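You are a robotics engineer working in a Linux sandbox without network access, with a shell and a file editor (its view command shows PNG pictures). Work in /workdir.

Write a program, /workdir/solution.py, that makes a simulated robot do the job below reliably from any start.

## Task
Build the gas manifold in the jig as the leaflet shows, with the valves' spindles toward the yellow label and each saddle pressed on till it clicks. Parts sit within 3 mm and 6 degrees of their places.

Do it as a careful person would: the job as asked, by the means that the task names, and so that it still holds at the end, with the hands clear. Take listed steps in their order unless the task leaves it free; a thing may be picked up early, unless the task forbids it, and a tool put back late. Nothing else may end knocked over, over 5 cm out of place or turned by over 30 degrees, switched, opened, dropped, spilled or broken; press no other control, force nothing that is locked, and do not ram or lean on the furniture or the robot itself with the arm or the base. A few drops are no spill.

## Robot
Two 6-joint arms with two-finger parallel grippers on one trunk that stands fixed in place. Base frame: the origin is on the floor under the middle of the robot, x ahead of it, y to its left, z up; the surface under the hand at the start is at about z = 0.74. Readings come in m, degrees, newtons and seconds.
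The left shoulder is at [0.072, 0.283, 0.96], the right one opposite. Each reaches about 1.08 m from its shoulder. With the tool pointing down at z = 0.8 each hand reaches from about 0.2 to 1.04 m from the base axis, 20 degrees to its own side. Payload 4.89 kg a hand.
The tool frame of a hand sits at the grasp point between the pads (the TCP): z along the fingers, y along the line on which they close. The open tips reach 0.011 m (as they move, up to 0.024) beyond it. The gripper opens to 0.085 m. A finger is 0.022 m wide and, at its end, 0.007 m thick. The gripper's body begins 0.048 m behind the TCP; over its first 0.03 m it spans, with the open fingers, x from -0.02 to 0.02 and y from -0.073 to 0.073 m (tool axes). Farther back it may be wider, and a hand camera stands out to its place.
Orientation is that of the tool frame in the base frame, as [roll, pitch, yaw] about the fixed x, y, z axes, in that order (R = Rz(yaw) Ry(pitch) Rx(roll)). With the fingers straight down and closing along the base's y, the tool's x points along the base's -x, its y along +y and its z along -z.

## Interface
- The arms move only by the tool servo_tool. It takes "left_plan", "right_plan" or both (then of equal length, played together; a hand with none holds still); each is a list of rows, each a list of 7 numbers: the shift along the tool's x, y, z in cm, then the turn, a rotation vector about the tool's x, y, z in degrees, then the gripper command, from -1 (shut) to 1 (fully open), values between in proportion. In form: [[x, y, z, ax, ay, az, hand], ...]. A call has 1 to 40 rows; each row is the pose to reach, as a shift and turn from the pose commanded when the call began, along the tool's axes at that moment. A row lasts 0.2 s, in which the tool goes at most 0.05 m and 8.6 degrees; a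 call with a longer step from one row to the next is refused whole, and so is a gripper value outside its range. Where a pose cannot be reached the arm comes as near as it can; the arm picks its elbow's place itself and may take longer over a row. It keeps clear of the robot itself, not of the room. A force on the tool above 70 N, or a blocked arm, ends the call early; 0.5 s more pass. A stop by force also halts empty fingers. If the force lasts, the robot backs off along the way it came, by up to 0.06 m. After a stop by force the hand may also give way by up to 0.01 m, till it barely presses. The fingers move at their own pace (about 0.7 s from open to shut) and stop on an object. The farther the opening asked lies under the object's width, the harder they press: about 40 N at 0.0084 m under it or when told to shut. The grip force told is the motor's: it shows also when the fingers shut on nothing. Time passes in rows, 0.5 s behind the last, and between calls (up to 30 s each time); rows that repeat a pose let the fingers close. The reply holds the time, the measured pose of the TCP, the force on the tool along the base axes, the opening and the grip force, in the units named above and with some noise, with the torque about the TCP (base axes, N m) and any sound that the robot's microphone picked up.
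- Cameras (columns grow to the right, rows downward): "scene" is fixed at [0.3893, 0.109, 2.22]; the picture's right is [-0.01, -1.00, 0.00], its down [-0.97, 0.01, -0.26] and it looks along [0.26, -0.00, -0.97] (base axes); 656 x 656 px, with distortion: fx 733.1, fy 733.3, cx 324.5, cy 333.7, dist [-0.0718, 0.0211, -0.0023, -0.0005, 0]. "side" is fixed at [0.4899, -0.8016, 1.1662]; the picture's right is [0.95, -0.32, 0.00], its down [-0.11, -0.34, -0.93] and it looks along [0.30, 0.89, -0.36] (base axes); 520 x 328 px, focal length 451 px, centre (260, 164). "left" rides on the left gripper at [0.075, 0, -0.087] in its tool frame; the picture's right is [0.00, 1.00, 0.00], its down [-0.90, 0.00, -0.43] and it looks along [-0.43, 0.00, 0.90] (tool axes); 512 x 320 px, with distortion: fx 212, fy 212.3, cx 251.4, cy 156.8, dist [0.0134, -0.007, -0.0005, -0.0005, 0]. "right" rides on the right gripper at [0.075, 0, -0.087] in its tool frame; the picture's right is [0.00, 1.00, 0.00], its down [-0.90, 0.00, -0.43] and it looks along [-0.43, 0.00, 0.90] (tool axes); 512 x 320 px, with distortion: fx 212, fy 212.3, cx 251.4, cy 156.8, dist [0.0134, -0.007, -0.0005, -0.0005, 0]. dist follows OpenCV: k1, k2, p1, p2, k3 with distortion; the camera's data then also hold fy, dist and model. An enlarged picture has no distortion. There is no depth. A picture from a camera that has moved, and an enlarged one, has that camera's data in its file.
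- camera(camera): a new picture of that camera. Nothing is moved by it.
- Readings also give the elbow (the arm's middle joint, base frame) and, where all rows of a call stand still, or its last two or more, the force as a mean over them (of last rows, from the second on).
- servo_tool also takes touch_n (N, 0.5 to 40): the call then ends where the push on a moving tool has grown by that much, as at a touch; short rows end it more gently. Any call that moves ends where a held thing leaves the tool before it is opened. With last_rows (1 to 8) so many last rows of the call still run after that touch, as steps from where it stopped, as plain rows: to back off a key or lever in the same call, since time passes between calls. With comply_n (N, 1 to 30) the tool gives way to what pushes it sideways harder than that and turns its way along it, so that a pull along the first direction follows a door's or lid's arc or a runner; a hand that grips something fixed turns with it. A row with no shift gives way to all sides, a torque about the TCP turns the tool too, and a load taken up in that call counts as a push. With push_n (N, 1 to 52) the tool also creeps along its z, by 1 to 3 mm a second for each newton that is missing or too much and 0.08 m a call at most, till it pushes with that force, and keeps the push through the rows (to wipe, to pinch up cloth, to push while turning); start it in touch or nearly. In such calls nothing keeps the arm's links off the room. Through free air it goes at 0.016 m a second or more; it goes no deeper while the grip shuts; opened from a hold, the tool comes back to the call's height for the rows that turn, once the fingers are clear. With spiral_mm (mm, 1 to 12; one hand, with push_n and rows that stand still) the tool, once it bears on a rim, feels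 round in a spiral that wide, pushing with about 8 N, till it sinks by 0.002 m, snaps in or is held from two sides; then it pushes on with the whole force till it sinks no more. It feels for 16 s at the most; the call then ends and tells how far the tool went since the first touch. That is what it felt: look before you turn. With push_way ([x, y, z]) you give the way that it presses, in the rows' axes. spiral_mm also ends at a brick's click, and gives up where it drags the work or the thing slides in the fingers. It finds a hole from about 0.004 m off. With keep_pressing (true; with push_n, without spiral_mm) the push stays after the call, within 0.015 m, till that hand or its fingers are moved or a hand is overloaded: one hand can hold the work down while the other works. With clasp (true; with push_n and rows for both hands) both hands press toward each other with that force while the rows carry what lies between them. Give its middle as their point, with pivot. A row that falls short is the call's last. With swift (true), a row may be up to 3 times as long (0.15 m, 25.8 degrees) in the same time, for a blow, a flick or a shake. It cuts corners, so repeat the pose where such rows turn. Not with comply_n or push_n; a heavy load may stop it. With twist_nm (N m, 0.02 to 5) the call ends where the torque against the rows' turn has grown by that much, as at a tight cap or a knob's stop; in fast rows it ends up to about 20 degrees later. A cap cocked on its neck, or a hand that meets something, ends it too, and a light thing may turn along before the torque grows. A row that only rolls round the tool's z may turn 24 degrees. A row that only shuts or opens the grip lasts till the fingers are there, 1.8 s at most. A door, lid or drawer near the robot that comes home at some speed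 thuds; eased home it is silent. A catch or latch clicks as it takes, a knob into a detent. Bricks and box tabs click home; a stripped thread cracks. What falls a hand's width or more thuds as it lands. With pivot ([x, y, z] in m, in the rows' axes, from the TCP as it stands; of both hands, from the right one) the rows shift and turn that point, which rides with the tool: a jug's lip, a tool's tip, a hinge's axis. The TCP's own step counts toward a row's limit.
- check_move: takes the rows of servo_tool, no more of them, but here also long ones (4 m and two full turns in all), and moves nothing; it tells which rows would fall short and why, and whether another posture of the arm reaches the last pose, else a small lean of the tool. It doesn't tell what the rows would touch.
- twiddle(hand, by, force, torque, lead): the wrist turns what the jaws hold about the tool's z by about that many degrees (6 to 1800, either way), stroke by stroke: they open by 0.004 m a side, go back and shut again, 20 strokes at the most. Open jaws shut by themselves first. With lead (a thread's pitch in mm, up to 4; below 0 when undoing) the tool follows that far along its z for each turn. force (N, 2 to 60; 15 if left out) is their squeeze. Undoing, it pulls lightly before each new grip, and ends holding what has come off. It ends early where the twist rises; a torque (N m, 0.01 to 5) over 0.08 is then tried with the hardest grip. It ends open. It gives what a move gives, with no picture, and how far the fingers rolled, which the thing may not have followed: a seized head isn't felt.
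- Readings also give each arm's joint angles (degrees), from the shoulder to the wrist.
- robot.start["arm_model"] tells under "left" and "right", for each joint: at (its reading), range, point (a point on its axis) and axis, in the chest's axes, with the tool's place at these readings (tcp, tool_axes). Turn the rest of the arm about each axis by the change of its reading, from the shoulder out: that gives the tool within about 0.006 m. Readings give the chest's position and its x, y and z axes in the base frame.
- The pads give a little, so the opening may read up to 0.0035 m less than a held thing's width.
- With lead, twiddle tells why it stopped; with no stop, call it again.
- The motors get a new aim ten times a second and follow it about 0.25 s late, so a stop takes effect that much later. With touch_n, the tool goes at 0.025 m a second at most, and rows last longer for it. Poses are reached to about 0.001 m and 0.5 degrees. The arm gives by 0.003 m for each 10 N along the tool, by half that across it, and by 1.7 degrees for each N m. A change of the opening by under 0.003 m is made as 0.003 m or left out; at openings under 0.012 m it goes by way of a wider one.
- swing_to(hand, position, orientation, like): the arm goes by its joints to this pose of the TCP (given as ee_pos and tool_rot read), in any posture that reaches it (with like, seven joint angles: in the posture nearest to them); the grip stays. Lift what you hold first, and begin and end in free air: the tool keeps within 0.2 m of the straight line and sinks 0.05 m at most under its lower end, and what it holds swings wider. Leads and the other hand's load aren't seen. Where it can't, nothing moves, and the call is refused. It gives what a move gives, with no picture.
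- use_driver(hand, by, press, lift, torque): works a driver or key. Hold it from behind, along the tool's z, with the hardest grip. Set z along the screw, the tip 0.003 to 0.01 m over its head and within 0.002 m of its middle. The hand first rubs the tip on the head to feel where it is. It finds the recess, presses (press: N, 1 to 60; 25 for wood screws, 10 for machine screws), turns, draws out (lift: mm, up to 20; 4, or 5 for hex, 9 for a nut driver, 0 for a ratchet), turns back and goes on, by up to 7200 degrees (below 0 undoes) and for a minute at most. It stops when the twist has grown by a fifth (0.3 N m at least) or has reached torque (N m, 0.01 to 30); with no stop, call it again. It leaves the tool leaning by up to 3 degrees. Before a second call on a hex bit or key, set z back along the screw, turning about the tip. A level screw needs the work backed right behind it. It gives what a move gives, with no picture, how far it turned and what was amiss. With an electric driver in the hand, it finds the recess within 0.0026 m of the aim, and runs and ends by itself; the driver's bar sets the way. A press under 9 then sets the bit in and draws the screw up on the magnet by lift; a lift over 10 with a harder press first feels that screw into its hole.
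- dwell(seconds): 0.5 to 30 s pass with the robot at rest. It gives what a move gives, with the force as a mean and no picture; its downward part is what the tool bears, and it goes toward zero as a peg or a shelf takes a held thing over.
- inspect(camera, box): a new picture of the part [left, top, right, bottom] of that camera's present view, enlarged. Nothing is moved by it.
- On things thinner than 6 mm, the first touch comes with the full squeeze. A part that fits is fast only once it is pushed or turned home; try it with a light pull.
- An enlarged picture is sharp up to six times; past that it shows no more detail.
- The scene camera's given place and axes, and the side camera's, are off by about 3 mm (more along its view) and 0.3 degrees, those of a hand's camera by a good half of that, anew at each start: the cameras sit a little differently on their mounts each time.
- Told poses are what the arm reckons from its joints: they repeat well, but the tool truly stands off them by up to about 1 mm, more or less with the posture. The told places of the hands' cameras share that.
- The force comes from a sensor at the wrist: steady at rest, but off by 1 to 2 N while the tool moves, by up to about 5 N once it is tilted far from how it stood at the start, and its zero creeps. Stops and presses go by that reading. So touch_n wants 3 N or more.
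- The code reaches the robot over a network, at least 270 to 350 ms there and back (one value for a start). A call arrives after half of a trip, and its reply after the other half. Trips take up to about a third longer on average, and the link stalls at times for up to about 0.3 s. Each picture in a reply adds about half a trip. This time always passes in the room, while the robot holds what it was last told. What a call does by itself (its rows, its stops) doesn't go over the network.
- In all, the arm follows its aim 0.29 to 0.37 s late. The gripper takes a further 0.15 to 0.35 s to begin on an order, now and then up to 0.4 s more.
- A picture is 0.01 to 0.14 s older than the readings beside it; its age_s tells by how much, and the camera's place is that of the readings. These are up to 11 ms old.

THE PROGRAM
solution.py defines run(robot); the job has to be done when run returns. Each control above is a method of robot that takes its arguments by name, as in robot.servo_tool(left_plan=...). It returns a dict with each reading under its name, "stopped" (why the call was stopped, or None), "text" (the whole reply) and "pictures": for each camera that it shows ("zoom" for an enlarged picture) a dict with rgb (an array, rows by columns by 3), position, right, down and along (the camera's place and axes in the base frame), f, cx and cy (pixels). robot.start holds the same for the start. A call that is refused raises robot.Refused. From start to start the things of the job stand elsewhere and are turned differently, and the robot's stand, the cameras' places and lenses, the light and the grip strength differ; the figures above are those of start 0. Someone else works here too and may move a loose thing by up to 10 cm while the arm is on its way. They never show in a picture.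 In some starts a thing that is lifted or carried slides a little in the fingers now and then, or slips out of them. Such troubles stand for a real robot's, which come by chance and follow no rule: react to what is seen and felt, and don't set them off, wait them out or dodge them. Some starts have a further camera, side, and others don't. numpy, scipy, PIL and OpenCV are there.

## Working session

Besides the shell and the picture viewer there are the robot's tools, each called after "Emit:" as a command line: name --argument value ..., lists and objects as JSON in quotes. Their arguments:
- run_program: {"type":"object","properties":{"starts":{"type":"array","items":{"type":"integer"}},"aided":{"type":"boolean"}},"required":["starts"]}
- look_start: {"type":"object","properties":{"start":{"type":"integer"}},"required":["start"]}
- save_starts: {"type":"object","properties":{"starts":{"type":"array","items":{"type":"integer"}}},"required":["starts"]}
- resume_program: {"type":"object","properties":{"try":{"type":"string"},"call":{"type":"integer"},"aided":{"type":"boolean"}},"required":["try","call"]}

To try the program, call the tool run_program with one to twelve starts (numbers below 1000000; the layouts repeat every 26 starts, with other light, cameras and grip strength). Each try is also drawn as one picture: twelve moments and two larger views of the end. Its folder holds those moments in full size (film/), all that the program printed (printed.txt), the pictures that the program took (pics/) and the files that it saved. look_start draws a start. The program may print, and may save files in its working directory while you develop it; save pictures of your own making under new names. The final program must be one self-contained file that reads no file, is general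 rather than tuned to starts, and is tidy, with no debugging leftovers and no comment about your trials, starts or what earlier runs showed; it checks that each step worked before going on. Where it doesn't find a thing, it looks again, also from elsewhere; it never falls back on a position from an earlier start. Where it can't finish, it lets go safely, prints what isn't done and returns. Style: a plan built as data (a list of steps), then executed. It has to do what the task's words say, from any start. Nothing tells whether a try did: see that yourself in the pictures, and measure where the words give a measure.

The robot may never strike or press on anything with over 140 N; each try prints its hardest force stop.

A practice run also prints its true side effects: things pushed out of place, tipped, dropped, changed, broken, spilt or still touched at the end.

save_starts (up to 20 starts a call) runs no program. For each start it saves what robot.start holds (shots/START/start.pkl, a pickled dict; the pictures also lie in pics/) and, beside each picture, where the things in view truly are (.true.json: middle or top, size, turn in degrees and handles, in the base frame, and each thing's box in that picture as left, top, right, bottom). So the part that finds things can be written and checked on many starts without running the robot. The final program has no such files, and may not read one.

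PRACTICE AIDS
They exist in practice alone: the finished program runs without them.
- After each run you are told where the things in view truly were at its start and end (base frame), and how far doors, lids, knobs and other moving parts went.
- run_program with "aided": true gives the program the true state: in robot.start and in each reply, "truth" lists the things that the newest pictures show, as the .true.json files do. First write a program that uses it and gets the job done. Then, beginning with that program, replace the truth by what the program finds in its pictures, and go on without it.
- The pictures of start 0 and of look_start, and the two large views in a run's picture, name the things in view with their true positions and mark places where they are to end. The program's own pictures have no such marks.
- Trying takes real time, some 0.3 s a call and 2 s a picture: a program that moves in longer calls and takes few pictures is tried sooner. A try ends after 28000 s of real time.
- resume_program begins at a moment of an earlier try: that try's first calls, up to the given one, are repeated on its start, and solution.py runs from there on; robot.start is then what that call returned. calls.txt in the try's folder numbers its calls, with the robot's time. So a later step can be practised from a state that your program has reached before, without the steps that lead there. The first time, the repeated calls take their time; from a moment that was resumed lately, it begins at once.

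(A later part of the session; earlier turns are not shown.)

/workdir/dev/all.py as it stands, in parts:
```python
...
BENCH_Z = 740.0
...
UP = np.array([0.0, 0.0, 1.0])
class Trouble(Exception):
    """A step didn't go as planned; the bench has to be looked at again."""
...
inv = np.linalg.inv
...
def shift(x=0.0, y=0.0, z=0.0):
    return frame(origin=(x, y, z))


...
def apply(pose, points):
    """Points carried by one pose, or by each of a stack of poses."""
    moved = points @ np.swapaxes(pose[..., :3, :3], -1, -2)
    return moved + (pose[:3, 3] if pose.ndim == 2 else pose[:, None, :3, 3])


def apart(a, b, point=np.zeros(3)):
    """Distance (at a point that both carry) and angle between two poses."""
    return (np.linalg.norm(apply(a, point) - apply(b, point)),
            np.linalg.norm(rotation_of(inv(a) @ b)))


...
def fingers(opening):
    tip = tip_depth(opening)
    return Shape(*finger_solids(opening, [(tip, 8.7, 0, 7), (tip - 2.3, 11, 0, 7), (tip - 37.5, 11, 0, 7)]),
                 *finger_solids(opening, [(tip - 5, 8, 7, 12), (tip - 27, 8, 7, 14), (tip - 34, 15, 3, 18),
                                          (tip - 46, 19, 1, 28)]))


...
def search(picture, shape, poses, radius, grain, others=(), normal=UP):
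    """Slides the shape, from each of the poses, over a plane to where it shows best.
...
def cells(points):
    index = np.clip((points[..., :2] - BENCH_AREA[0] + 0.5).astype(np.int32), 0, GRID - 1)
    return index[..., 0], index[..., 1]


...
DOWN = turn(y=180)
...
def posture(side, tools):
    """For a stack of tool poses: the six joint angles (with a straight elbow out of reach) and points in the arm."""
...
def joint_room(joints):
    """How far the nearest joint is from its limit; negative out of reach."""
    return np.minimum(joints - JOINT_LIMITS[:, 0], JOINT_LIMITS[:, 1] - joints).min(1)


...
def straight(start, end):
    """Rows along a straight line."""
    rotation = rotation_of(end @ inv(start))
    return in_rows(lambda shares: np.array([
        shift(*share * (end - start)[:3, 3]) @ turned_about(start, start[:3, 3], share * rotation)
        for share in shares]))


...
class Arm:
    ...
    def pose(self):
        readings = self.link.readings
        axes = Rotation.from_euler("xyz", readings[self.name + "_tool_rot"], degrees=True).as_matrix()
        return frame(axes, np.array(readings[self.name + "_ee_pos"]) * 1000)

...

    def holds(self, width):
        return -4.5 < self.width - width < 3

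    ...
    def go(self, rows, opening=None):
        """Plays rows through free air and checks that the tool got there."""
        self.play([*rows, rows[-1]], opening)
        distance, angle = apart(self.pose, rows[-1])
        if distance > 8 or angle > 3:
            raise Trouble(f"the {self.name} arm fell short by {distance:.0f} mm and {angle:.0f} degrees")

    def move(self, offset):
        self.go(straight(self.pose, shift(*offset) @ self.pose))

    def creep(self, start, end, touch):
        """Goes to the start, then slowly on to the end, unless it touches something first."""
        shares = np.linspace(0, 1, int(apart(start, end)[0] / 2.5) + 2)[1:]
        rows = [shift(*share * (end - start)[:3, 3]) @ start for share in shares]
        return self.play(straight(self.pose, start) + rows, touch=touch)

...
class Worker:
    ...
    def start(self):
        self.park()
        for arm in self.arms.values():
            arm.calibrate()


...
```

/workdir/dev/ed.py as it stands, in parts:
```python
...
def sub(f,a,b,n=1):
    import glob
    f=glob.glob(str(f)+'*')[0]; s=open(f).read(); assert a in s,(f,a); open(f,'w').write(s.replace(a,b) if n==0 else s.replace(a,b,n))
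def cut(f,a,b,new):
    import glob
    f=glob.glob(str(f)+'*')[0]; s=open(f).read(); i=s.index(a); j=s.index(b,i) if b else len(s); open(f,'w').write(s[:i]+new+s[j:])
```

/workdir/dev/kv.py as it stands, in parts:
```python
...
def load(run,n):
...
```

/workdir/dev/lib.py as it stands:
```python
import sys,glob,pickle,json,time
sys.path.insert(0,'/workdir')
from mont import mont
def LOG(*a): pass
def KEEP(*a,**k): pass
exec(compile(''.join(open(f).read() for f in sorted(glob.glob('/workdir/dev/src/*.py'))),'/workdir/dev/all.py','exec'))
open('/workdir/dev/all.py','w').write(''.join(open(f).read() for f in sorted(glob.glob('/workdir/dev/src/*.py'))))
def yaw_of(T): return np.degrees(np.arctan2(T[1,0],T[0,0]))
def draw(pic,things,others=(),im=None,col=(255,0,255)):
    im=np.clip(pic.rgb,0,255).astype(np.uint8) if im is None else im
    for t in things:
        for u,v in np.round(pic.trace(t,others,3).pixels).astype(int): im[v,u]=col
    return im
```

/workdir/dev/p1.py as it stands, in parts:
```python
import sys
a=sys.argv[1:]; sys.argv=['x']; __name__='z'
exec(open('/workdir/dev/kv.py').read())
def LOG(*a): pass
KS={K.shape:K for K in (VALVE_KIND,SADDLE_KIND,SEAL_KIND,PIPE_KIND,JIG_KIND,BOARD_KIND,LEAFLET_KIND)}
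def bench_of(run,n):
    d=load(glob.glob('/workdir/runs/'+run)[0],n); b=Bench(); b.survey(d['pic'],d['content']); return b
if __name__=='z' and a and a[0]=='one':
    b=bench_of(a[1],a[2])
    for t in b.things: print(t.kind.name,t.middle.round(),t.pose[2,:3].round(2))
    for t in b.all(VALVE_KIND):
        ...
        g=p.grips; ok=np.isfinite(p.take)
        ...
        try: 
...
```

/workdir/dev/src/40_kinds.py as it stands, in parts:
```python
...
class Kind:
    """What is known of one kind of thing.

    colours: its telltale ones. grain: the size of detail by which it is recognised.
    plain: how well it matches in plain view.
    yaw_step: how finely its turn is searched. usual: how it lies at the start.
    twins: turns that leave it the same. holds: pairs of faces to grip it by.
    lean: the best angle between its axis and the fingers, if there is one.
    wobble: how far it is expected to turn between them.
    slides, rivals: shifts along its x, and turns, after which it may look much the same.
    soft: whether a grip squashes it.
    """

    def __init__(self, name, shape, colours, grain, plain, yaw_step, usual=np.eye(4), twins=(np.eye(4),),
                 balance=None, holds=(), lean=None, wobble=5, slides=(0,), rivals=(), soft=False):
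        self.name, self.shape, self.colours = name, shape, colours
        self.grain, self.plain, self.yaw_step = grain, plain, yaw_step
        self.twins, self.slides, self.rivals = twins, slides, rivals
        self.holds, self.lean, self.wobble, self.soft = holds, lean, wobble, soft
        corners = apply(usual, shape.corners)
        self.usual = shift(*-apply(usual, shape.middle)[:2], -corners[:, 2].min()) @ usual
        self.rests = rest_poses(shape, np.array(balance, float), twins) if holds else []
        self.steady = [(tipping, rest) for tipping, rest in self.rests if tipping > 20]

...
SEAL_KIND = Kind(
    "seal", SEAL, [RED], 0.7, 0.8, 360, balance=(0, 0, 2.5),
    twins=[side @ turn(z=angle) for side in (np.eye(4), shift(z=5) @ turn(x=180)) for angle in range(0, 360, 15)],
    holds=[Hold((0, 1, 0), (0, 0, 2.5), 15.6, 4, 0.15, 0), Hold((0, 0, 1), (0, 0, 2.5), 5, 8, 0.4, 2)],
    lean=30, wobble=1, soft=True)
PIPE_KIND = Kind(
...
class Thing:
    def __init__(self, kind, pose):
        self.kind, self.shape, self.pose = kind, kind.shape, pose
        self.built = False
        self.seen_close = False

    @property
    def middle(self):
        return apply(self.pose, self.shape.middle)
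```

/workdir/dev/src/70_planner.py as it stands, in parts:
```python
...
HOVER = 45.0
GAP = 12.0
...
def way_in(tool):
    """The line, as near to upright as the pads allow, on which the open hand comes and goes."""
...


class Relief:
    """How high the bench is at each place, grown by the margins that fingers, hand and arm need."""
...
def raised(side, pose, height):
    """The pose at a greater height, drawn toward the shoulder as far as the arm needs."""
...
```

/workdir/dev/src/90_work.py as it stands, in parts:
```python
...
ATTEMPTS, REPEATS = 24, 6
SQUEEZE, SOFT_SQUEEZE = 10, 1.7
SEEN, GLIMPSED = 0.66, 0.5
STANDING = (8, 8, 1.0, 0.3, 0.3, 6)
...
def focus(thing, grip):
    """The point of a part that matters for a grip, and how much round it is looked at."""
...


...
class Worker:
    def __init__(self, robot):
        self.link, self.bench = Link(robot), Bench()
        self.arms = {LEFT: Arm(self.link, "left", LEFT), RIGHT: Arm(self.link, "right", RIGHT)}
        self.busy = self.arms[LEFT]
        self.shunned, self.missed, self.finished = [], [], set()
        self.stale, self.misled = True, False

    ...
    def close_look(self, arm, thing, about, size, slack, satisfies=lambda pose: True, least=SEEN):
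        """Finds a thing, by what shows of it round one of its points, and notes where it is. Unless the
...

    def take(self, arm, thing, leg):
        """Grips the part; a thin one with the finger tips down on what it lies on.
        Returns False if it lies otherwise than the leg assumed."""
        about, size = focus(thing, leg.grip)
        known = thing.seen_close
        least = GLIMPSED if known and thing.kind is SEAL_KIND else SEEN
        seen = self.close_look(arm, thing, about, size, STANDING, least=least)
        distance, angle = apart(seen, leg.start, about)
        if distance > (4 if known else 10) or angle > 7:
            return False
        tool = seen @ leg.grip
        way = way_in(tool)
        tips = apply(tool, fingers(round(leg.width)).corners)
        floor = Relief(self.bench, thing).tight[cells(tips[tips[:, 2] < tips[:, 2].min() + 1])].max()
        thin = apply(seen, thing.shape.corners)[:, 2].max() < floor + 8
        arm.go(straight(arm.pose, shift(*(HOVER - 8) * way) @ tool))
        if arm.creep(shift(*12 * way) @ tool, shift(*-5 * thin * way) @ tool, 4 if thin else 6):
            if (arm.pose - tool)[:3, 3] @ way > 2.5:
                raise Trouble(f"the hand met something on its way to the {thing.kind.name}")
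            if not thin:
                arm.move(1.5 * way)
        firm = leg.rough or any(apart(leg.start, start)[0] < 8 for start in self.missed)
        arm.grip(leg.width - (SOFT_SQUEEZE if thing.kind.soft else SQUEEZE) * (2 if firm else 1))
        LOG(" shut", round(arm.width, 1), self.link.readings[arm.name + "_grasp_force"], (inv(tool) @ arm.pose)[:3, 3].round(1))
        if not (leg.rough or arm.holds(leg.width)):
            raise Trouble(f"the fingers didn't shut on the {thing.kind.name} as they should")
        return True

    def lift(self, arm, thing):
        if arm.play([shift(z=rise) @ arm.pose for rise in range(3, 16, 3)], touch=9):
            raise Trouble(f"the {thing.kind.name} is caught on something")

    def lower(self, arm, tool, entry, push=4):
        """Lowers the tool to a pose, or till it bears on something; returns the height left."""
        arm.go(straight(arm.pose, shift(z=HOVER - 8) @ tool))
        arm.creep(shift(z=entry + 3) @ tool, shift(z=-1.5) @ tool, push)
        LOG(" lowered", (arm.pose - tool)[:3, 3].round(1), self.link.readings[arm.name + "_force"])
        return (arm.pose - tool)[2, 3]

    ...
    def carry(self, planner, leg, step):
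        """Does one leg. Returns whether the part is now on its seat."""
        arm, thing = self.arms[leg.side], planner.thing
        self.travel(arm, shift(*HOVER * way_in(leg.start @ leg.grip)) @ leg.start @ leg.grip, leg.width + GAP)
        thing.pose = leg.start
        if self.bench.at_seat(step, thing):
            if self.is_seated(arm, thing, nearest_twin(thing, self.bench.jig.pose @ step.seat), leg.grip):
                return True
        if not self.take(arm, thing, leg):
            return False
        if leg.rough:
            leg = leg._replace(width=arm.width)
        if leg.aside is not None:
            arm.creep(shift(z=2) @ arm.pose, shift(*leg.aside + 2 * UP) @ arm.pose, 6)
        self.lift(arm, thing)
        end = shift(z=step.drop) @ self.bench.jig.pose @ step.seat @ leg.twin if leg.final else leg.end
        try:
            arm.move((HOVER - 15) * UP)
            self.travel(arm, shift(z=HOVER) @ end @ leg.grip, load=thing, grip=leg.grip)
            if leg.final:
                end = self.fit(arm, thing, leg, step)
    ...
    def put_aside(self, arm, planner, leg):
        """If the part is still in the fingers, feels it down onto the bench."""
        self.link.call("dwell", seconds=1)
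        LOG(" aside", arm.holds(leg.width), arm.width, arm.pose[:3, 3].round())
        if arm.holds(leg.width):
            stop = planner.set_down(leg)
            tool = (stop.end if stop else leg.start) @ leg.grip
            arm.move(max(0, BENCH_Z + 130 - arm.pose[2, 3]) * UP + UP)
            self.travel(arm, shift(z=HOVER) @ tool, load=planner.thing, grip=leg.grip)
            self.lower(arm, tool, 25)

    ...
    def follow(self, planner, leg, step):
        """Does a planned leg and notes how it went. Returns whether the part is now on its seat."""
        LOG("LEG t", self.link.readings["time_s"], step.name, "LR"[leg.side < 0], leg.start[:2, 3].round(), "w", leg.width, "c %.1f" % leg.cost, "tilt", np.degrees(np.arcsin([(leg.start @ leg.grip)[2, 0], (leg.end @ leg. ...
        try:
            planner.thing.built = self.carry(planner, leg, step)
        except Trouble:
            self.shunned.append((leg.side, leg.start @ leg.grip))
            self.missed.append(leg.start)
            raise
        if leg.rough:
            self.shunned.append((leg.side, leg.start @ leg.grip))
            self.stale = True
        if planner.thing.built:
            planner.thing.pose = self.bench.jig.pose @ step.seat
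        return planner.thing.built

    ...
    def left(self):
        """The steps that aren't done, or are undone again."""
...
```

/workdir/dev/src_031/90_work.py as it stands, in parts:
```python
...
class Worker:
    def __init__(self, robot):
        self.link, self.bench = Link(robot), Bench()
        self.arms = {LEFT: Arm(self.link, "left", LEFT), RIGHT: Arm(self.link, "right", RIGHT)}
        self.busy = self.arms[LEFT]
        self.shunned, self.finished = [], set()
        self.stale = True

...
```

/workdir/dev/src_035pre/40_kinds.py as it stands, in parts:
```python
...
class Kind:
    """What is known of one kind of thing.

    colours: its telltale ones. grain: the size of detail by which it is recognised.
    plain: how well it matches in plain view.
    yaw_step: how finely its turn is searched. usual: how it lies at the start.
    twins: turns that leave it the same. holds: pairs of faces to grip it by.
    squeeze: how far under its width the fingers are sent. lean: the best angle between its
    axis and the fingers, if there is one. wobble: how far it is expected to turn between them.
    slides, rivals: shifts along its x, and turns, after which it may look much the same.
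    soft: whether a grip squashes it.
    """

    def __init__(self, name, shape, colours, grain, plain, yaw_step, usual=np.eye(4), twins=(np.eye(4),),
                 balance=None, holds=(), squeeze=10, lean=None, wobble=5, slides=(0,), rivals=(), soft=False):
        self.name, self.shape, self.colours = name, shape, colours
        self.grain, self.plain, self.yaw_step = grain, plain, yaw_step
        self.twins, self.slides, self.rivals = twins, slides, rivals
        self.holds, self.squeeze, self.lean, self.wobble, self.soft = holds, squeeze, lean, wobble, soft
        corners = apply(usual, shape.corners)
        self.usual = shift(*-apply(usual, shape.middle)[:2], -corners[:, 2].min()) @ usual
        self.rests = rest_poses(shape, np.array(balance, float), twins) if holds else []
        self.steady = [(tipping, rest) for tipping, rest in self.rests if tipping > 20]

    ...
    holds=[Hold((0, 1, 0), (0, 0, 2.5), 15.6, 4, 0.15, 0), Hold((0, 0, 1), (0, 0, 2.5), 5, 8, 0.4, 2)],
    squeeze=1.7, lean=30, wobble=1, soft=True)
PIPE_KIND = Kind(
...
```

```bash
cd /workdir; python3 - <<'EOF'
import glob,re
for r in sorted(glob.glob('/workdir/runs/0*/log.txt')):
    run=r.split('/')[-2]
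    if run[:3] not in ('017','018','023','030','031','035','036','037','038'): continue
    legs=open(r).read().split('LEG t')[1:]
    for i,leg in enumerate(legs):
        if leg.split()[1]=='seal' and 'left the tool' in leg:
            m=re.search(r' shut .*',leg); row=re.search(r'row (\d+)',leg)[1]
            pos=re.search(r'\[ ?(\d+)\.? +(-?\d+)',leg)
            found=re.findall(r'small seal ([\d.]+) \[(.*?)\]',leg)+re.findall(r'examine (seal) \[(.*?)\]',leg)
            print(run,'row',row,m and m[0],'from',pos.groups(),'| seen',[' '.join(f[1].replace('.','').split()) for f in found if f[0]=='seal' or float(f[0])>.5])
EOF
grep -n -B3 -A3 "fell\|short" runs/038_start136/calls.txt | cut -c1-260 | head -30; python3 dev/kv.py 038_start137 a 3 500 18 19 20
```

```text
018_start12 row 2 None from ('952', '-222') | seen ['969 -261 760', '987 -299 760', '952 -223 760']
023_start10 row 2  shut 12.3 4.6 [ 0.6 -0.2 -0.6] from ('891', '-313') | seen ['885 -328 760']
030_start138 row 9  shut 14.4 5.4 [ 0.6  0.4 -1.1] from ('829', '-318') | seen ['821 31 748', '821 30 754']
030_start88 row 2  shut 15.1 13.9 [ 0.  -0.9  0.4] from ('931', '-240') | seen ['904 -139 740']
031_start63 row 1  shut 14.8 6.6 [ 0.1  0.  -0.6] from ('903', '-296') | seen ['905 -253 760', '902 -378 760', '891 -278 748']
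031_start63 row 20  shut 14.8 7.1 [-0.2  0.3 -0. ] from ('902', '-378') | seen ['905 -253 760', '1063 -67 740', '891 -278 748']
031_start79 row 16  shut 14.8 8.2 [0.1 0.3 0. ] from ('933', '-372') | seen ['925 -288 760', '929 -330 760', '1045 -145 740', '900 82 740']
031_start79 row 3  shut 15.7 9.6 [-0.   0.7 -0.4] from ('925', '-288') | seen ['929 -330 760', '1045 -145 740', '934 -265 748', '900 82 740']
031_start79 row 5  shut 12.9 2.8 [ 0.1 -0.1  1. ] from ('934', '-265') | seen ['1045 -145 740']
031_start79 row 2 None from ('916', '-152') | seen ['917 -154 749']
031_start80 row 1  shut 14.8 7.5 [0.5 0.3 0.1] from ('946', '-266') | seen ['829 -8 791', '829 -10 788']
031_start84 row 4  shut 15.2 11.6 [ 0.  -0.8 -0.8] from ('892', '-322') | seen ['864 -288 760', '890 -321 760']
035_start106 row 2 None from ('972', '-343') | seen ['971 -345 760', '958 -305 760', '945 -265 760', '932 -226 760']
035_start106 row 9  shut 14.8 4.1 [ 0.7 -0.  -0.6] from ('932', '-226') | seen ['971 -345 760', '957 -305 760', '944 -266 760', '861 108 756']
035_start106 row 7  shut 15.5 42.8 [-0.  -0.2 -0.3] from ('958', '-305') | seen ['971 -345 760', '945 -266 760', '837 414 740', '941 -93 740']
035_start106 row 11  shut 15.5 5.1 [ 0.2  0.  -0.1] from ('829', '-12') | seen ['819 -40 747', '819 -40 747', '819 -40 747', '819 -40 747', '819 -40 747', '818 -40 754', '818 -40 755', '817 -40 755', '818 -40 755', '818 -40 755']
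036_start106 row 1  shut 15.5 7.9 [0.1 0.4 0.1] from ('932', '-225') | seen ['971 -345 760', '958 -306 760', '945 -266 760', '1063 110 740']
036_start109 row 6  shut 15.5 4.7 [ 0.1 -0.7 -1.1] from ('920', '-156') | seen ['927 -281 760', '924 -136 748', '922 -197 760', '925 -239 760']
038_start133 row 2 None from ('910', '-109') | seen ['932 -73 760', '911 -109 760', '953 -36 760', '890 -146 760']
038_start136 row 2  shut 15.6 5.0 [0.1 0.1 0.4] from ('891', '-322') | seen ['893 -328 760']
038_start139 row 2 None from ('839', '-384') | seen ['841 -384 760', '857 -259 760']
```

View /workdir/v/a.png

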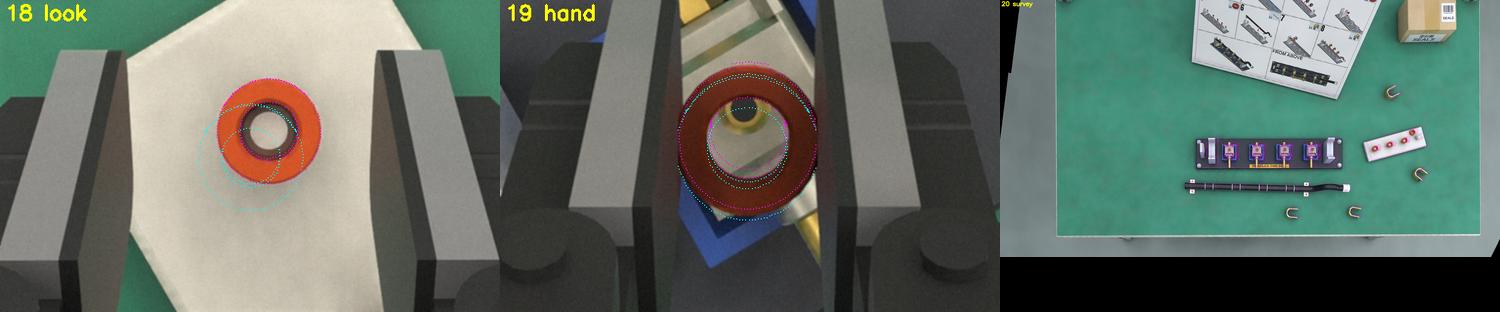

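```bash
cd /workdir; cat dev/src/60_reach.py; awk '$0 ~ /9[89][0-9]\.|100[0-9]\./' runs/038_start136/calls.txt | cut -c1-220 | tail -22; python3 dev/kv.py 038_start136 a 2 600 65 66
```

```text
# ---------------------------------------------------------------- the arms' reach

SIDES = LEFT, RIGHT = 1, -1
UPPER_ARM, FOREARM, WRIST_ASIDE, WRIST, TOOL = 425.0, 392.0, 134.0, 100.0, 242.0
JOINT_LIMITS = np.array([(-160, 160), (-85, 105), (12, 155), (-55, 260), (25, 155), (-171, 171)])
DOWN = turn(y=180)


def shoulder(side):
    return np.array([60.0, 420.0 * side, 960.0])


def reach_to(places):
    """How far places on the bench are from the nearer shoulder."""
    return np.minimum(*(np.linalg.norm(places - shoulder(side)[:2], axis=-1) for side in SIDES))


def arm_plane(heading):
    """Level unit vectors along and across the plane in which an arm bends."""
    c, s = np.cos(heading), np.sin(heading)
    return np.stack([c, s, 0 * c], -1), np.stack([-s, c, 0 * c], -1)


def posture(side, tools):
    """For a stack of tool poses: the six joint angles (with a straight elbow out of reach) and points in the arm."""
    x, z = tools[:, :3, 0], tools[:, :3, 2]
    wrist = tools[:, :3, 3] - TOOL * z - shoulder(side)
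    distance = np.maximum(np.hypot(*wrist.T[:2]), WRIST_ASIDE)
    heading = np.arctan2(wrist[:, 1], wrist[:, 0]) + side * np.arcsin(WRIST_ASIDE / distance)
    along, across = arm_plane(heading)
    link = unit(np.cross(z, across))
    end = wrist - WRIST * link + side * WRIST_ASIDE * across
    stretch = ((end * end).sum(1) - UPPER_ARM ** 2 - FOREARM ** 2) / (2 * UPPER_ARM * FOREARM)
    bend = np.arccos(np.clip(stretch, -1, 1))
    lean = (np.arctan2((end * along).sum(1), end[:, 2])
            - np.arctan2(FOREARM * np.sin(bend), UPPER_ARM + FOREARM * np.cos(bend)))
    joints = np.degrees(np.stack([
        heading, lean, bend, lean + bend + np.arctan2(link[:, 2], (link * along).sum(1)),
        np.pi / 2 + side * np.arcsin(np.clip((z * across).sum(1), -1, 1)),
        np.arctan2((np.cross(x, link) * z).sum(1), -(link * x).sum(1))], 1))
    elbow = UPPER_ARM * (np.sin(lean)[:, None] * along + np.cos(lean)[:, None] * UP)
    points = [(elbow + end) / 2, (elbow + 3 * end) / 4, end, end - side * 70 * across, wrist - WRIST * link, wrist]
    return joints, np.stack(points, 1) + shoulder(side)


def tool_poses(side, joints):
    """The tool poses for a stack of joint angles."""
    heading, lean, bend, pitch, swing, roll = np.radians(joints).T[:, :, None]
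    along, across = arm_plane(heading[:, 0])
    pitch, swing = pitch - lean - bend, side * (swing - np.pi / 2)
    end = sum(length * (np.sin(angle) * along + np.cos(angle) * UP)
              for length, angle in ((UPPER_ARM, lean), (FOREARM, lean + bend)))
    link = np.cos(pitch) * along + np.sin(pitch) * UP
    z = np.cos(swing) * np.cross(across, link) + np.sin(swing) * across
    x = Rotation.from_rotvec(roll * z).apply(-link)
    origin = shoulder(side) + end + WRIST * link - side * WRIST_ASIDE * across + TOOL * z
    poses = np.tile(np.eye(4), (len(joints), 1, 1))
    poses[:, :3] = np.stack([x, np.cross(z, x), z, origin], 2)
    return poses


def joint_room(joints):
    """How far the nearest joint is from its limit; negative out of reach."""
    return np.minimum(joints - JOINT_LIMITS[:, 0], JOINT_LIMITS[:, 1] - joints).min(1)


def in_rows(poses_at):
    """The fewest even samples of a path that a row can each go."""
    count = 1
    while True:
        poses = poses_at(np.linspace(0, 1, count + 1)[:, None])
        steps = inv(poses[:-1]) @ poses[1:]
        excess = max(np.linalg.norm(steps[:, :3, 3], axis=1).max() / 46,
                     np.degrees(Rotation.from_matrix(steps[:, :3, :3]).magnitude()).max() / 8.2)
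        if excess <= 1:
            return list(poses[1:])
        count = max(count + 1, int(count * excess))


def straight(start, end):
    """Rows along a straight line."""
    rotation = rotation_of(end @ inv(start))
    return in_rows(lambda shares: np.array([
        shift(*share * (end - start)[:3, 3]) @ turned_about(start, start[:3, 3], share * rotation)
        for share in shares]))


def swing(side, start, end, even):
    """Rows along which the joints turn evenly; if even, the height changes evenly too, without a dip."""
    joints = posture(side, np.array([start, end]))[0]

    def poses_at(shares):
        poses = tool_poses(side, joints[0] + shares * (joints[1] - joints[0]))
        if even:
            poses[:, 2, 3] = start[2, 3] + shares[:, 0] * (end - start)[2, 3]
        return poses

    return in_rows(poses_at)


352 989.2 s servo_tool
353 989.6 s inspect
354 991.5 s servo_tool
355 994.5 s servo_tool
356 996.2 s servo_tool
357 998.2 s servo_tool
358 999.5 s servo_tool
359 1004.6 s servo_tool
360 1007.2 s servo_tool
361 1007.5 s inspect
362 1009.5 s servo_tool
```

View /workdir/v/a.png

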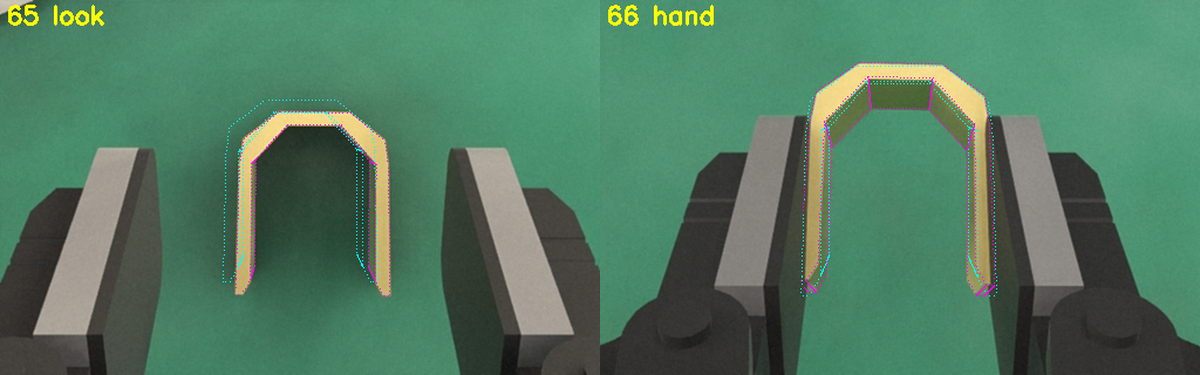

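```bash
cd /workdir; cat > /tmp/g.py <<'EOF'
import sys; sys.argv=['x']
exec(open('/workdir/dev/p1.py').read())
d=load('/workdir/runs/038_start136',66); tool=d['tool']; grip=inv(d['T'].pose)@tool; end=shift(z=-45)@d['prior']
np.set_printoptions(suppress=True)
for name,t in (('now',tool),('new hover',shift(z=37)@end@grip),('new low',end@grip),('old low',shift(z=-45)@tool)):
    j,l=posture(RIGHT,t[None]); print(name,t[:3,3].round(),t[:3,2].round(2),j.round(),joint_room(j).round(),l[0,:,:].round().tolist())
m=pickle.load(open(glob.glob('/workdir/shots/*/start.pkl')[0],'rb'))['arm_model']['right']
print([j['range'] for j in (m['joints'] if 'joints' in m else m) if isinstance(j,dict)] or m)
EOF
python3 /tmp/g.py; sed -n 358,372p runs/038_start136/calls.txt
```

```text
now [711.   0. 812.] [-0.5   0.   -0.87] [[20. 67. 30. 69. 80. 17.]] [18.] [[612.0, -221.0, 1097.0], [703.0, -189.0, 1083.0], [795.0, -156.0, 1070.0], [771.0, -90.0, 1070.0], [749.0, -30.0, 1070.0], [832.0, 0.0, 1022.0]]
new hover [716.   1. 803.] [-0.73 -0.01 -0.69] [[19. 85.  0. 39. 77. 12.]] [-12.] [[665.0, -215.0, 1020.0], [767.0, -180.0, 1031.0], [868.0, -145.0, 1041.0], [846.0, -79.0, 1041.0], [825.0, -19.0, 1041.0], [892.0, 4.0, 970.0]]
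new low [716.   1. 766.] [-0.73 -0.01 -0.69] [[19. 87.  0. 42. 77. 12.]] [-12.] [[665.0, -214.0, 993.0], [767.0, -180.0, 998.0], [868.0, -145.0, 1004.0], [846.0, -79.0, 1004.0], [825.0, -19.0, 1004.0], [892.0, 4.0, 933.0]]
old low [711.   0. 768.] [-0.5   0.   -0.87] [[20. 69. 33. 74. 80. 17.]] [21.] [[614.0, -221.0, 1067.0], [704.0, -188.0, 1046.0], [795.0, -156.0, 1025.0], [771.0, -90.0, 1025.0], [749.0, -30.0, 1025.0], [832.0, 0.0, 977.0]]
{'at': [9.66, 1.0, 0.0, 100.57, 101.54, 89.95, 9.69], 'range': [[-170.0, 170.0], [-95.0, 112.0], [0.0, 0.0], [2.0, 164.0], [-66.0, 273.0], [-170.0, 170.0], [-175.0, 175.0]], 'point': [[0.06, -0.42, 0.0], [0.0368, -0.284, 0.0], [0.0368, -0.284, 0.0], [0.0661, -0.4119, 0.4249], [0.4447, -0.3474, 0.3463], [0.4234, -0.2222, 0.3463], [0.5219, -0.2053, 0.2463]], 'axis': [[0.0, 0.0, 1.0], [-0.1679, 0.9858, 0.0], [0.0, 0.0, 0.0], [-0.1679, 0.9858, 0.0], [0.1679, -0.9858, 0.0], [-0.9858, -0.1679, 0.0005], [-0.0007, 0.0007, -1.0]], 'slides': [False, False, False, False, False, False, False], 'tcp': [0.5218, -0.2052, 0.1042], 'tool_axes': [[-1.0, 0.0005, 0.0007], [0.0005, 1.0, 0.0007], [-0.0007, 0.0007, -1.0]]}
358 999.5 s servo_tool
359 1004.6 s servo_tool
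360 1007.2 s servo_tool
361 1007.5 s inspect
362 1009.5 s servo_tool
363 1011.4 s dwell
364 1013.0 s servo_tool
365 1014.8 s servo_tool
366 1015.9 s servo_tool
367 1021.0 s servo_tool
368 1022.5 s servo_tool
369 1022.9 s inspect
370 1023.4 s inspect
371 1023.9 s inspect
372 1024.5 s inspect
```

```bash
cd /workdir; cat > /tmp/e.py <<'EOF'
exec(open('/workdir/dev/ed.py').read())
cut(90,"    def take(self, arm, thing, leg):","    def lift(self",'''    def take(self, arm, thing, leg):
        """Grips the part; a thin one with the finger tips down on what it lies on.
        Returns the leg with the grip that it got; None if the part lies otherwise than the leg assumed."""
        about, size = focus(thing, leg.grip)
        known = thing.seen_close
        least = GLIMPSED if known and thing.kind is SEAL_KIND else SEEN
        seen = self.close_look(arm, thing, about, size, STANDING, least=least)
        distance, angle = apart(seen, leg.start, about)
        if distance > (4 if known else 10) or angle > 7:
            return None
        tool = seen @ leg.grip
        way = way_in(tool)
        tips = apply(tool, fingers(round(leg.width + GAP)).corners)
        floor = Relief(self.bench, thing).tight[cells(tips[tips[:, 2] < tips[:, 2].min() + 1])].min()
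        thin = apply(seen, thing.shape.corners)[:, 2].max() < floor + 8
        arm.go(straight(arm.pose, shift(*(HOVER - 8) * way) @ tool))
        if arm.creep(shift(*12 * way) @ tool, shift(*-5 * thin * way) @ tool, 4 if thin else 6):
            if (arm.pose - tool)[:3, 3] @ way > 2.5:
                raise Trouble(f"the hand met something on its way to the {thing.kind.name}")
            if not thin:
                arm.move(1.5 * way)
        grip = leg.grip @ shift(*(inv(tool) @ arm.pose)[:3, 3] * [1, 0, 1])
        if leg.rough:
            arm.grip(leg.width - 2 * thing.kind.squeeze)
            return leg._replace(grip=grip, width=arm.width)
        arm.grip(leg.width - thing.kind.squeeze)
        if arm.grip_force < 2:
            arm.grip(leg.width + 5)
            arm.grip(leg.width - 2 * thing.kind.squeeze)
        LOG(" shut", round(arm.width, 1), arm.grip_force, (inv(tool) @ arm.pose)[:3, 3].round(1), round(leg.width - arm.opening, 1))
        if not arm.holds(leg.width):
            raise Trouble(f"the fingers didn't shut on the {thing.kind.name} as they should")
        return leg._replace(grip=grip)

''')
sub(90,'''        if not self.take(arm, thing, leg):
            return False
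        if leg.rough:
            leg = leg._replace(width=arm.width)
''','''        leg = self.take(arm, thing, leg)
        if not leg:
            return False
''')
sub(90,"SQUEEZE, SOFT_SQUEEZE = 10, 1.7\n","")
sub(90,"self.shunned, self.missed, self.finished = [], [], set()","self.shunned, self.finished = [], set()")
sub(90,"            self.missed.append(leg.start)\n","")
sub(90,'''        """Lowers the tool to a pose, or till it bears on something; returns the height left."""
''','''        """Lowers the tool to a pose, or till it bears on something; returns the height left."""
        if joint_room(posture(arm.side, np.array([tool, shift(z=HOVER) @ tool]))[0]).min() < -6:
            raise Trouble("the arm can't reach the place with the part as it is held")
''')
sub(90,"            arm.move(max(0, BENCH_Z + 130 - arm.pose[2, 3]) * UP + UP)\n","            arm.go(straight(arm.pose, raised(arm.side, arm.pose, BENCH_Z + 130)))\n")
sub(80,'''    def holds(self, width):''','''    @property
    def grip_force(self):
        return self.link.readings[self.name + "_grasp_force"]

    def holds(self, width):''')
sub(40,'''    lean: the best angle between its axis and the fingers, if there is one.
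''','''    squeeze: how far under its width the fingers are sent.
    lean: the best angle between its axis and the fingers, if there is one.
''')
sub(40,"holds=(), lean=None,","holds=(), squeeze=10, lean=None,")
sub(40,"self.holds, self.lean, self.wobble, self.soft = holds, lean, wobble, soft","self.holds, self.squeeze, self.lean, self.wobble, self.soft = holds, squeeze, lean, wobble, soft")
sub(40,"    lean=30, wobble=1, soft=True)","    squeeze=1.7, lean=30, wobble=1, soft=True)")
EOF
python3 /tmp/e.py; sh dev/final.sh; sh dev/mk.sh; sed -n '/    def carry/,/    def nudge/p' dev/src/90_work.py; python3 - <<'EOF'
import sys; sys.argv=['x']
exec(open('/workdir/dev/p1.py').read())
p=shift(700,0,900)@DOWN
print(len(straight(p,p)))
EOF
```

```text
2127 lines
    def carry(self, planner, leg, step):
        """Does one leg. Returns whether the part is now on its seat."""
        arm, thing = self.arms[leg.side], planner.thing
        self.travel(arm, shift(*HOVER * way_in(leg.start @ leg.grip)) @ leg.start @ leg.grip, leg.width + GAP)
        thing.pose = leg.start
        if self.bench.at_seat(step, thing):
            if self.is_seated(arm, thing, nearest_twin(thing, self.bench.jig.pose @ step.seat), leg.grip):
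                return True
        leg = self.take(arm, thing, leg)
        if not leg:
            return False
        if leg.aside is not None:
            arm.creep(shift(z=2) @ arm.pose, shift(*leg.aside + 2 * UP) @ arm.pose, 6)
        self.lift(arm, thing)
        end = shift(z=step.drop) @ self.bench.jig.pose @ step.seat @ leg.twin if leg.final else leg.end
        try:
            arm.move((HOVER - 15) * UP)
            self.travel(arm, shift(z=HOVER) @ end @ leg.grip, load=thing, grip=leg.grip)
            if leg.final:
                end = self.fit(arm, thing, leg, step)
            elif leg.rough:
                self.lower(arm, end @ leg.grip, 20)
            else:
                self.lower(arm, end @ self.look_in_hand(arm, thing, leg), 3)
        except Trouble:
            self.put_aside(arm, planner, leg)
            raise
        self.withdraw(arm)
        thing.pose, thing.seen_close = end, True
        return leg.final and self.is_seated(arm, thing, end, leg.grip)

    def put_aside(self, arm, planner, leg):
        """If the part is still in the fingers, feels it down onto the bench."""
        self.link.call("dwell", seconds=1)
        LOG(" aside", arm.holds(leg.width), arm.width, arm.pose[:3, 3].round())
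        if arm.holds(leg.width):
            stop = planner.set_down(leg)
            tool = (stop.end if stop else leg.start) @ leg.grip
            arm.go(straight(arm.pose, raised(arm.side, arm.pose, BENCH_Z + 130)))
            self.travel(arm, shift(z=HOVER) @ tool, load=planner.thing, grip=leg.grip)
            self.lower(arm, tool, 25)

    def nudge(self, thing):
1
```

Emit:
run_program --starts '[156,157,158,159,160,161,162]'

```text
start 156: the program ran to its end; ended at 838 s after 320 calls; force stops 0; side effects: none; picture: runs/039_start156/film.png
truly, at the start (base frame, m): short manifold pipe middle [0.698, 0.062, 0.769], turned 78.0 degrees; clip-on valve middle [1.06, 0.408, 0.758], turned -36.0 degrees; valve seal middle [0.943, -0.229, 0.762], turned -100.0 degrees; clip-on valve middle [0.727, 0.382, 0.758], turned 63.0 degrees; valve seal middle [0.936, -0.271, 0.762], turned -100.0 degrees; clip-on valve middle [0.891, 0.565, 0.758], turned -138.0 degrees; valve seal middle [0.928, -0.312, 0.762], turned -100.0 degrees; clip-on valve middle [0.897, 0.378, 0.758], turned 7.0 degrees; valve seal middle [0.921, -0.353, 0.762], turned -100.0 degrees; spring saddle middle [0.682, -0.208, 0.748], turned 107.0 degrees; spring saddle middle [0.951, 0.029, 0.748], turned 62.0 degrees; spring saddle middle [0.92, -0.029, 0.748], turned 4.0 degrees; spring saddle middle [0.935, -0.126, 0.748], turned 115.0 degrees
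truly, at the end (base frame, m): short manifold pipe middle [0.83, 0.054, 0.813], turned -90.0 degrees; clip-on valve middle [0.82, -0.013, 0.774], turned -90.0 degrees; valve seal middle [0.83, 0.061, 0.784], turned 135.0 degrees; clip-on valve middle [0.82, 0.137, 0.774], turned -90.0 degrees; valve seal middle [0.83, 0.212, 0.784], turned 33.0 degrees; clip-on valve middle [0.82, 0.062, 0.774], turned -90.0 degrees; valve seal middle [0.831, 0.137, 0.784], turned -16.0 degrees; clip-on valve middle [0.82, 0.213, 0.774], turned -90.0 degrees; valve seal middle [0.83, -0.013, 0.784], turned -66.0 degrees; spring saddle middle [0.831, 0.213, 0.791], turned -90.0 degrees; spring saddle middle [0.831, 0.137, 0.791], turned -90.0 degrees; spring saddle middle [0.831, -0.013, 0.791], turned 90.0 degrees; spring saddle middle [0.831, 0.062, 0.791], turned 90.0 degrees
valve 3 in its nest: stopped in row 2 (left hand): the held thing left the tool; the commanded pose is now the measured one

start 157: the program ran to its end; ended at 884 s after 342 calls; force stops 0; side effects: none; picture: runs/039_start157/film.png
truly, at the start (base frame, m): short manifold pipe middle [0.722, -0.045, 0.769], turned -90.0 degrees; clip-on valve middle [1.039, 0.305, 0.758], turned 139.0 degrees; valve seal middle [0.922, -0.249, 0.762], turned -84.0 degrees; clip-on valve middle [0.943, 0.233, 0.758], turned -178.0 degrees; valve seal middle [0.927, -0.29, 0.762], turned -84.0 degrees; clip-on valve middle [0.757, 0.409, 0.758], turned -48.0 degrees; valve seal middle [0.931, -0.332, 0.762], turned -84.0 degrees; clip-on valve middle [0.922, 0.099, 0.758], turned -24.0 degrees; valve seal middle [0.935, -0.374, 0.762], turned -84.0 degrees; spring saddle middle [0.806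, -0.309, 0.748], turned -170.0 degrees; spring saddle middle [1.029, -0.295, 0.748], turned -91.0 degrees; spring saddle middle [0.745, -0.445, 0.748], turned 80.0 degrees; spring saddle middle [0.776, -0.372, 0.748], turned -138.0 degrees; seal board middle [0.929, -0.311, 0.751], turned -84.0 degrees
truly, at the end (base frame, m): short manifold pipe middle [0.83, -0.046, 0.813], turned -90.0 degrees; clip-on valve middle [0.82, -0.113, 0.774], turned -90.0 degrees; valve seal middle [0.831, -0.113, 0.784], turned -67.0 degrees; clip-on valve middle [0.819, 0.038, 0.774], turned -90.0 degrees; valve seal middle [0.83, 0.038, 0.784], turned -54.0 degrees; clip-on valve middle [0.819, 0.112, 0.774], turned -90.0 degrees; valve seal middle [0.83, -0.037, 0.784], turned -85.0 degrees; clip-on valve middle [0.819, -0.038, 0.774], turned -90.0 degrees; valve seal middle [0.83, 0.113, 0.784], turned -29.0 degrees; spring saddle middle [0.83, 0.113, 0.791], turned -89.0 degrees; spring saddle middle [0.83, -0.038, 0.791], turned 90.0 degrees; spring saddle middle [0.83, 0.038, 0.791], turned -90.0 degrees; spring saddle middle [0.831, -0.113, 0.791], turned 90.0 degrees
valve 1 in its nest: the valve isn't where it was

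start 158: the program ran to its end; ended at 679 s after 293 calls; force stops 0; side effects: none; picture: runs/039_start158/film.png
truly, at the start (base frame, m): short manifold pipe middle [0.689, 0.205, 0.769], turned 97.0 degrees; clip-on valve middle [0.72, 0.542, 0.758], turned -35.0 degrees; valve seal middle [0.932, -0.228, 0.762], turned -72.0 degrees; clip-on valve middle [0.958, 0.327, 0.758], turned -35.0 degrees; valve seal middle [0.946, -0.267, 0.762], turned -72.0 degrees; clip-on valve middle [0.808, 0.448, 0.758], turned 70.0 degrees; valve seal middle [0.959, -0.307, 0.762], turned -72.0 degrees; clip-on valve middle [0.95, 0.22, 0.758], turned 143.0 degrees; valve seal middle [0.972, -0.347, 0.762], turned -72.0 degrees; spring saddle middle [0.822, -0.269, 0.748], turned 119.0 degrees; spring saddle middle [0.747, -0.095, 0.748], turned -47.0 degrees; spring saddle middle [0.736, -0.152, 0.748], turned 101.0 degrees; spring saddle middle [1.0, -0.042, 0.748], turned 17.0 degrees
truly, at the end (base frame, m): short manifold pipe middle [0.83, 0.054, 0.813], turned -90.0 degrees; clip-on valve middle [0.82, 0.212, 0.774], turned -90.0 degrees; valve seal middle [0.83, 0.138, 0.784], turned -25.0 degrees; clip-on valve middle [0.82, -0.013, 0.774], turned -90.0 degrees; valve seal middle [0.831, -0.013, 0.784], turned -86.0 degrees; clip-on valve middle [0.819, 0.138, 0.774], turned -90.0 degrees; valve seal middle [0.831, 0.063, 0.784], turned -45.0 degrees; clip-on valve middle [0.82, 0.063, 0.774], turned -90.0 degrees; valve seal middle [0.831, 0.213, 0.784], turned 59.0 degrees; spring saddle middle [0.83, 0.138, 0.791], turned -90.0 degrees; spring saddle middle [0.831, 0.212, 0.791], turned 90.0 degrees; spring saddle middle [0.831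, 0.063, 0.791], turned -90.0 degrees; spring saddle middle [0.831, -0.013, 0.791], turned 90.0 degrees
saddle 2 over its valve: the fingers didn't shut on the saddle as they should

start 159: the program ran to its end; ended at 629 s after 293 calls; force stops 0; side effects: none; picture: runs/039_start159/film.png
truly, at the start (base frame, m): short manifold pipe middle [0.728, 0.078, 0.769], turned -88.0 degrees; clip-on valve middle [0.73, 0.453, 0.758], turned -77.0 degrees; valve seal middle [0.953, -0.035, 0.762], turned -120.0 degrees; clip-on valve middle [0.921, 0.337, 0.758], turned 138.0 degrees; valve seal middle [0.932, -0.071, 0.762], turned -120.0 degrees; clip-on valve middle [1.004, 0.388, 0.758], turned -177.0 degrees; valve seal middle [0.911, -0.108, 0.762], turned -120.0 degrees; clip-on valve middle [0.913, 0.435, 0.758], turned -123.0 degrees; valve seal middle [0.89, -0.144, 0.762], turned -120.0 degrees; spring saddle middle [0.797, -0.148, 0.748], turned 13.0 degrees; spring saddle middle [0.667, -0.035, 0.748], turned -93.0 degrees; spring saddle middle [0.655, 0.19, 0.748], turned -142.0 degrees; spring saddle middle [0.875, -0.239, 0.748], turned -112.0 degrees
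truly, at the end (base frame, m): short manifold pipe middle [0.83, 0.154, 0.813], turned -90.0 degrees; clip-on valve middle [0.819, 0.237, 0.774], turned -90.0 degrees; valve seal middle [0.831, 0.162, 0.784], turned -103.0 degrees; clip-on valve middle [0.82, 0.162, 0.774], turned -90.0 degrees; clip-on valve middle [0.819, 0.087, 0.774], turned -90.0 degrees; clip-on valve middle [0.82, 0.312, 0.774], turned -90.0 degrees; spring saddle middle [0.831, 0.312, 0.791], turned -90.0 degrees; spring saddle middle [0.83, 0.237, 0.791], turned -91.0 degrees; spring saddle middle [0.831, 0.162, 0.791], turned -90.0 degrees; spring saddle middle [0.83, 0.087, 0.791], turned -90.0 degrees

start 160: the program ran to its end; ended at 850 s after 333 calls; force stops 0; side effects: none; picture: runs/039_start160/film.png
truly, at the start (base frame, m): short manifold pipe middle [0.72, 0.021, 0.769], turned 109.0 degrees; clip-on valve middle [0.843, 0.375, 0.758], turned 176.0 degrees; valve seal middle [0.93, -0.197, 0.762], turned -70.0 degrees; clip-on valve middle [0.933, 0.441, 0.758], turned -169.0 degrees; valve seal middle [0.944, -0.236, 0.762], turned -70.0 degrees; clip-on valve middle [0.787, 0.368, 0.758], turned 173.0 degrees; valve seal middle [0.959, -0.276, 0.762], turned -70.0 degrees; clip-on valve middle [0.959, 0.253, 0.758], turned 24.0 degrees; valve seal middle [0.973, -0.315, 0.762], turned -70.0 degrees; spring saddle middle [0.763, -0.395, 0.748], turned 25.0 degrees; spring saddle middle [0.816, -0.237, 0.748], turned 119.0 degrees; spring saddle middle [0.948, 0.073, 0.748], turned 22.0 degrees; spring saddle middle [1.081, -0.383, 0.748], turned 102.0 degrees
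truly, at the end (base frame, m): short manifold pipe middle [0.83, 0.055, 0.813], turned -90.0 degrees; clip-on valve middle [0.819, 0.062, 0.774], turned -90.0 degrees; valve seal middle [0.83, 0.212, 0.784], turned -84.0 degrees; clip-on valve middle [0.819, 0.212, 0.774], turned -90.0 degrees; valve seal middle [0.83, 0.062, 0.784], turned 171.0 degrees; clip-on valve middle [0.819, 0.138, 0.774], turned -90.0 degrees; valve seal middle [0.83, 0.137, 0.784], turned -69.0 degrees; clip-on valve middle [0.819, -0.013, 0.774], turned -90.0 degrees; valve seal middle [0.83, -0.013, 0.784], turned -89.0 degrees; spring saddle middle [0.83, 0.212, 0.791], turned -91.0 degrees; spring saddle middle [0.83, 0.138, 0.791], turned -90.0 degrees; spring saddle middle [0.83, 0.062, 0.791], turned 90.0 degrees; spring saddle middle [0.83, -0.013, 0.791], turned 90.0 degrees
saddle 3 over its valve: stopped in row 2 (right hand): the held thing left the tool; the commanded pose is now the measured one
saddle 3 over its valve: stopped in row 12 (right hand): the held thing left the tool; the commanded pose is now the measured one

start 161: the program ran to its end; ended at 787 s after 328 calls; force stops 0; side effects: none; picture: runs/039_start161/film.png
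truly, at the start (base frame, m): short manifold pipe middle [0.694, -0.139, 0.769], turned 93.0 degrees; clip-on valve middle [0.699, 0.196, 0.758], turned -128.0 degrees; valve seal middle [0.918, -0.156, 0.762], turned -86.0 degrees; clip-on valve middle [0.841, 0.325, 0.758], turned -100.0 degrees; valve seal middle [0.921, -0.197, 0.762], turned -86.0 degrees; clip-on valve middle [0.867, 0.416, 0.758], turned 45.0 degrees; valve seal middle [0.924, -0.239, 0.762], turned -86.0 degrees; clip-on valve middle [1.041, 0.293, 0.758], turned 147.0 degrees; valve seal middle [0.926, -0.281, 0.762], turned -86.0 degrees; spring saddle middle [0.894, -0.348, 0.748], turned -41.0 degrees; spring saddle middle [1.053, -0.392, 0.748], turned -155.0 degrees; spring saddle middle [0.768, -0.112, 0.748], turned -26.0 degrees; spring saddle middle [0.825, -0.275, 0.748], turned -68.0 degrees; seal board middle [0.922, -0.218, 0.751], turned -86.0 degrees
truly, at the end (base frame, m): short manifold pipe middle [0.83, 0.004, 0.813], turned -90.0 degrees; clip-on valve middle [0.819, 0.162, 0.774], turned -90.0 degrees; clip-on valve middle [0.819, 0.088, 0.774], turned -90.0 degrees; clip-on valve middle [0.82, 0.013, 0.774], turned -90.0 degrees; clip-on valve middle [0.82, -0.063, 0.774], turned -90.0 degrees; spring saddle middle [0.83, 0.088, 0.791], turned -90.0 degrees; spring saddle middle [0.831, -0.063, 0.791], turned 90.0 degrees; spring saddle middle [0.83, 0.162, 0.791], turned 90.0 degrees; spring saddle middle [0.831, 0.013, 0.791], turned -90.0 degrees
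valve 4 in its nest: stopped in row 2 (left hand): the held thing left the tool; the commanded pose is now the measured one

start 162: the program ran to its end; ended at 929 s after 353 calls; force stops 0; side effects: none; picture: runs/039_start162/film.png
truly, at the start (base frame, m): short manifold pipe middle [0.699, 0.194, 0.769], turned 93.0 degrees; clip-on valve middle [0.872, 0.266, 0.758], turned 175.0 degrees; valve seal middle [0.865, -0.289, 0.762], turned -51.0 degrees; clip-on valve middle [0.936, 0.104, 0.758], turned 33.0 degrees; valve seal middle [0.891, -0.322, 0.762], turned -51.0 degrees; clip-on valve middle [0.94, 0.41, 0.758], turned 171.0 degrees; valve seal middle [0.918, -0.355, 0.762], turned -51.0 degrees; clip-on valve middle [0.703, 0.472, 0.758], turned 142.0 degrees; valve seal middle [0.944, -0.387, 0.762], turned -51.0 degrees; spring saddle middle [0.947, -0.071, 0.748], turned 139.0 degrees; spring saddle middle [1.091, -0.285, 0.748], turned -141.0 degrees; spring saddle middle [0.678, -0.165, 0.748], turned 154.0 degrees; spring saddle middle [0.662, -0.222, 0.748], turned -161.0 degrees; seal board middle [0.905, -0.338, 0.751], turned -51.0 degrees
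truly, at the end (base frame, m): short manifold pipe middle [0.83, -0.045, 0.813], turned -90.0 degrees; clip-on valve middle [0.819, -0.037, 0.774], turned -90.0 degrees; valve seal middle [0.831, 0.112, 0.784], turned -23.0 degrees; clip-on valve middle [0.82, -0.112, 0.774], turned -90.0 degrees; valve seal middle [0.83, 0.038, 0.784], turned -21.0 degrees; clip-on valve middle [0.82, 0.038, 0.774], turned -90.0 degrees; valve seal middle [0.831, -0.037, 0.784], turned 137.0 degrees; clip-on valve middle [0.82, 0.112, 0.774], turned -90.0 degrees; valve seal middle [0.831, -0.112, 0.784], turned -147.0 degrees; spring saddle middle [0.831, -0.112, 0.791], turned 90.0 degrees; spring saddle middle [0.831, 0.038, 0.791], turned 90.0 degrees; spring saddle middle [0.83, -0.037, 0.791], turned -90.0 degrees; spring saddle middle [0.831, 0.112, 0.791], turned -91.0 degrees
seal 1 on its spigot: stopped in row 9 (right hand): the held thing left the tool; the commanded pose is now the measured one
saddle 3 over its valve: stopped in row 2 (left hand): the held thing left the tool; the commanded pose is now the measured one
```

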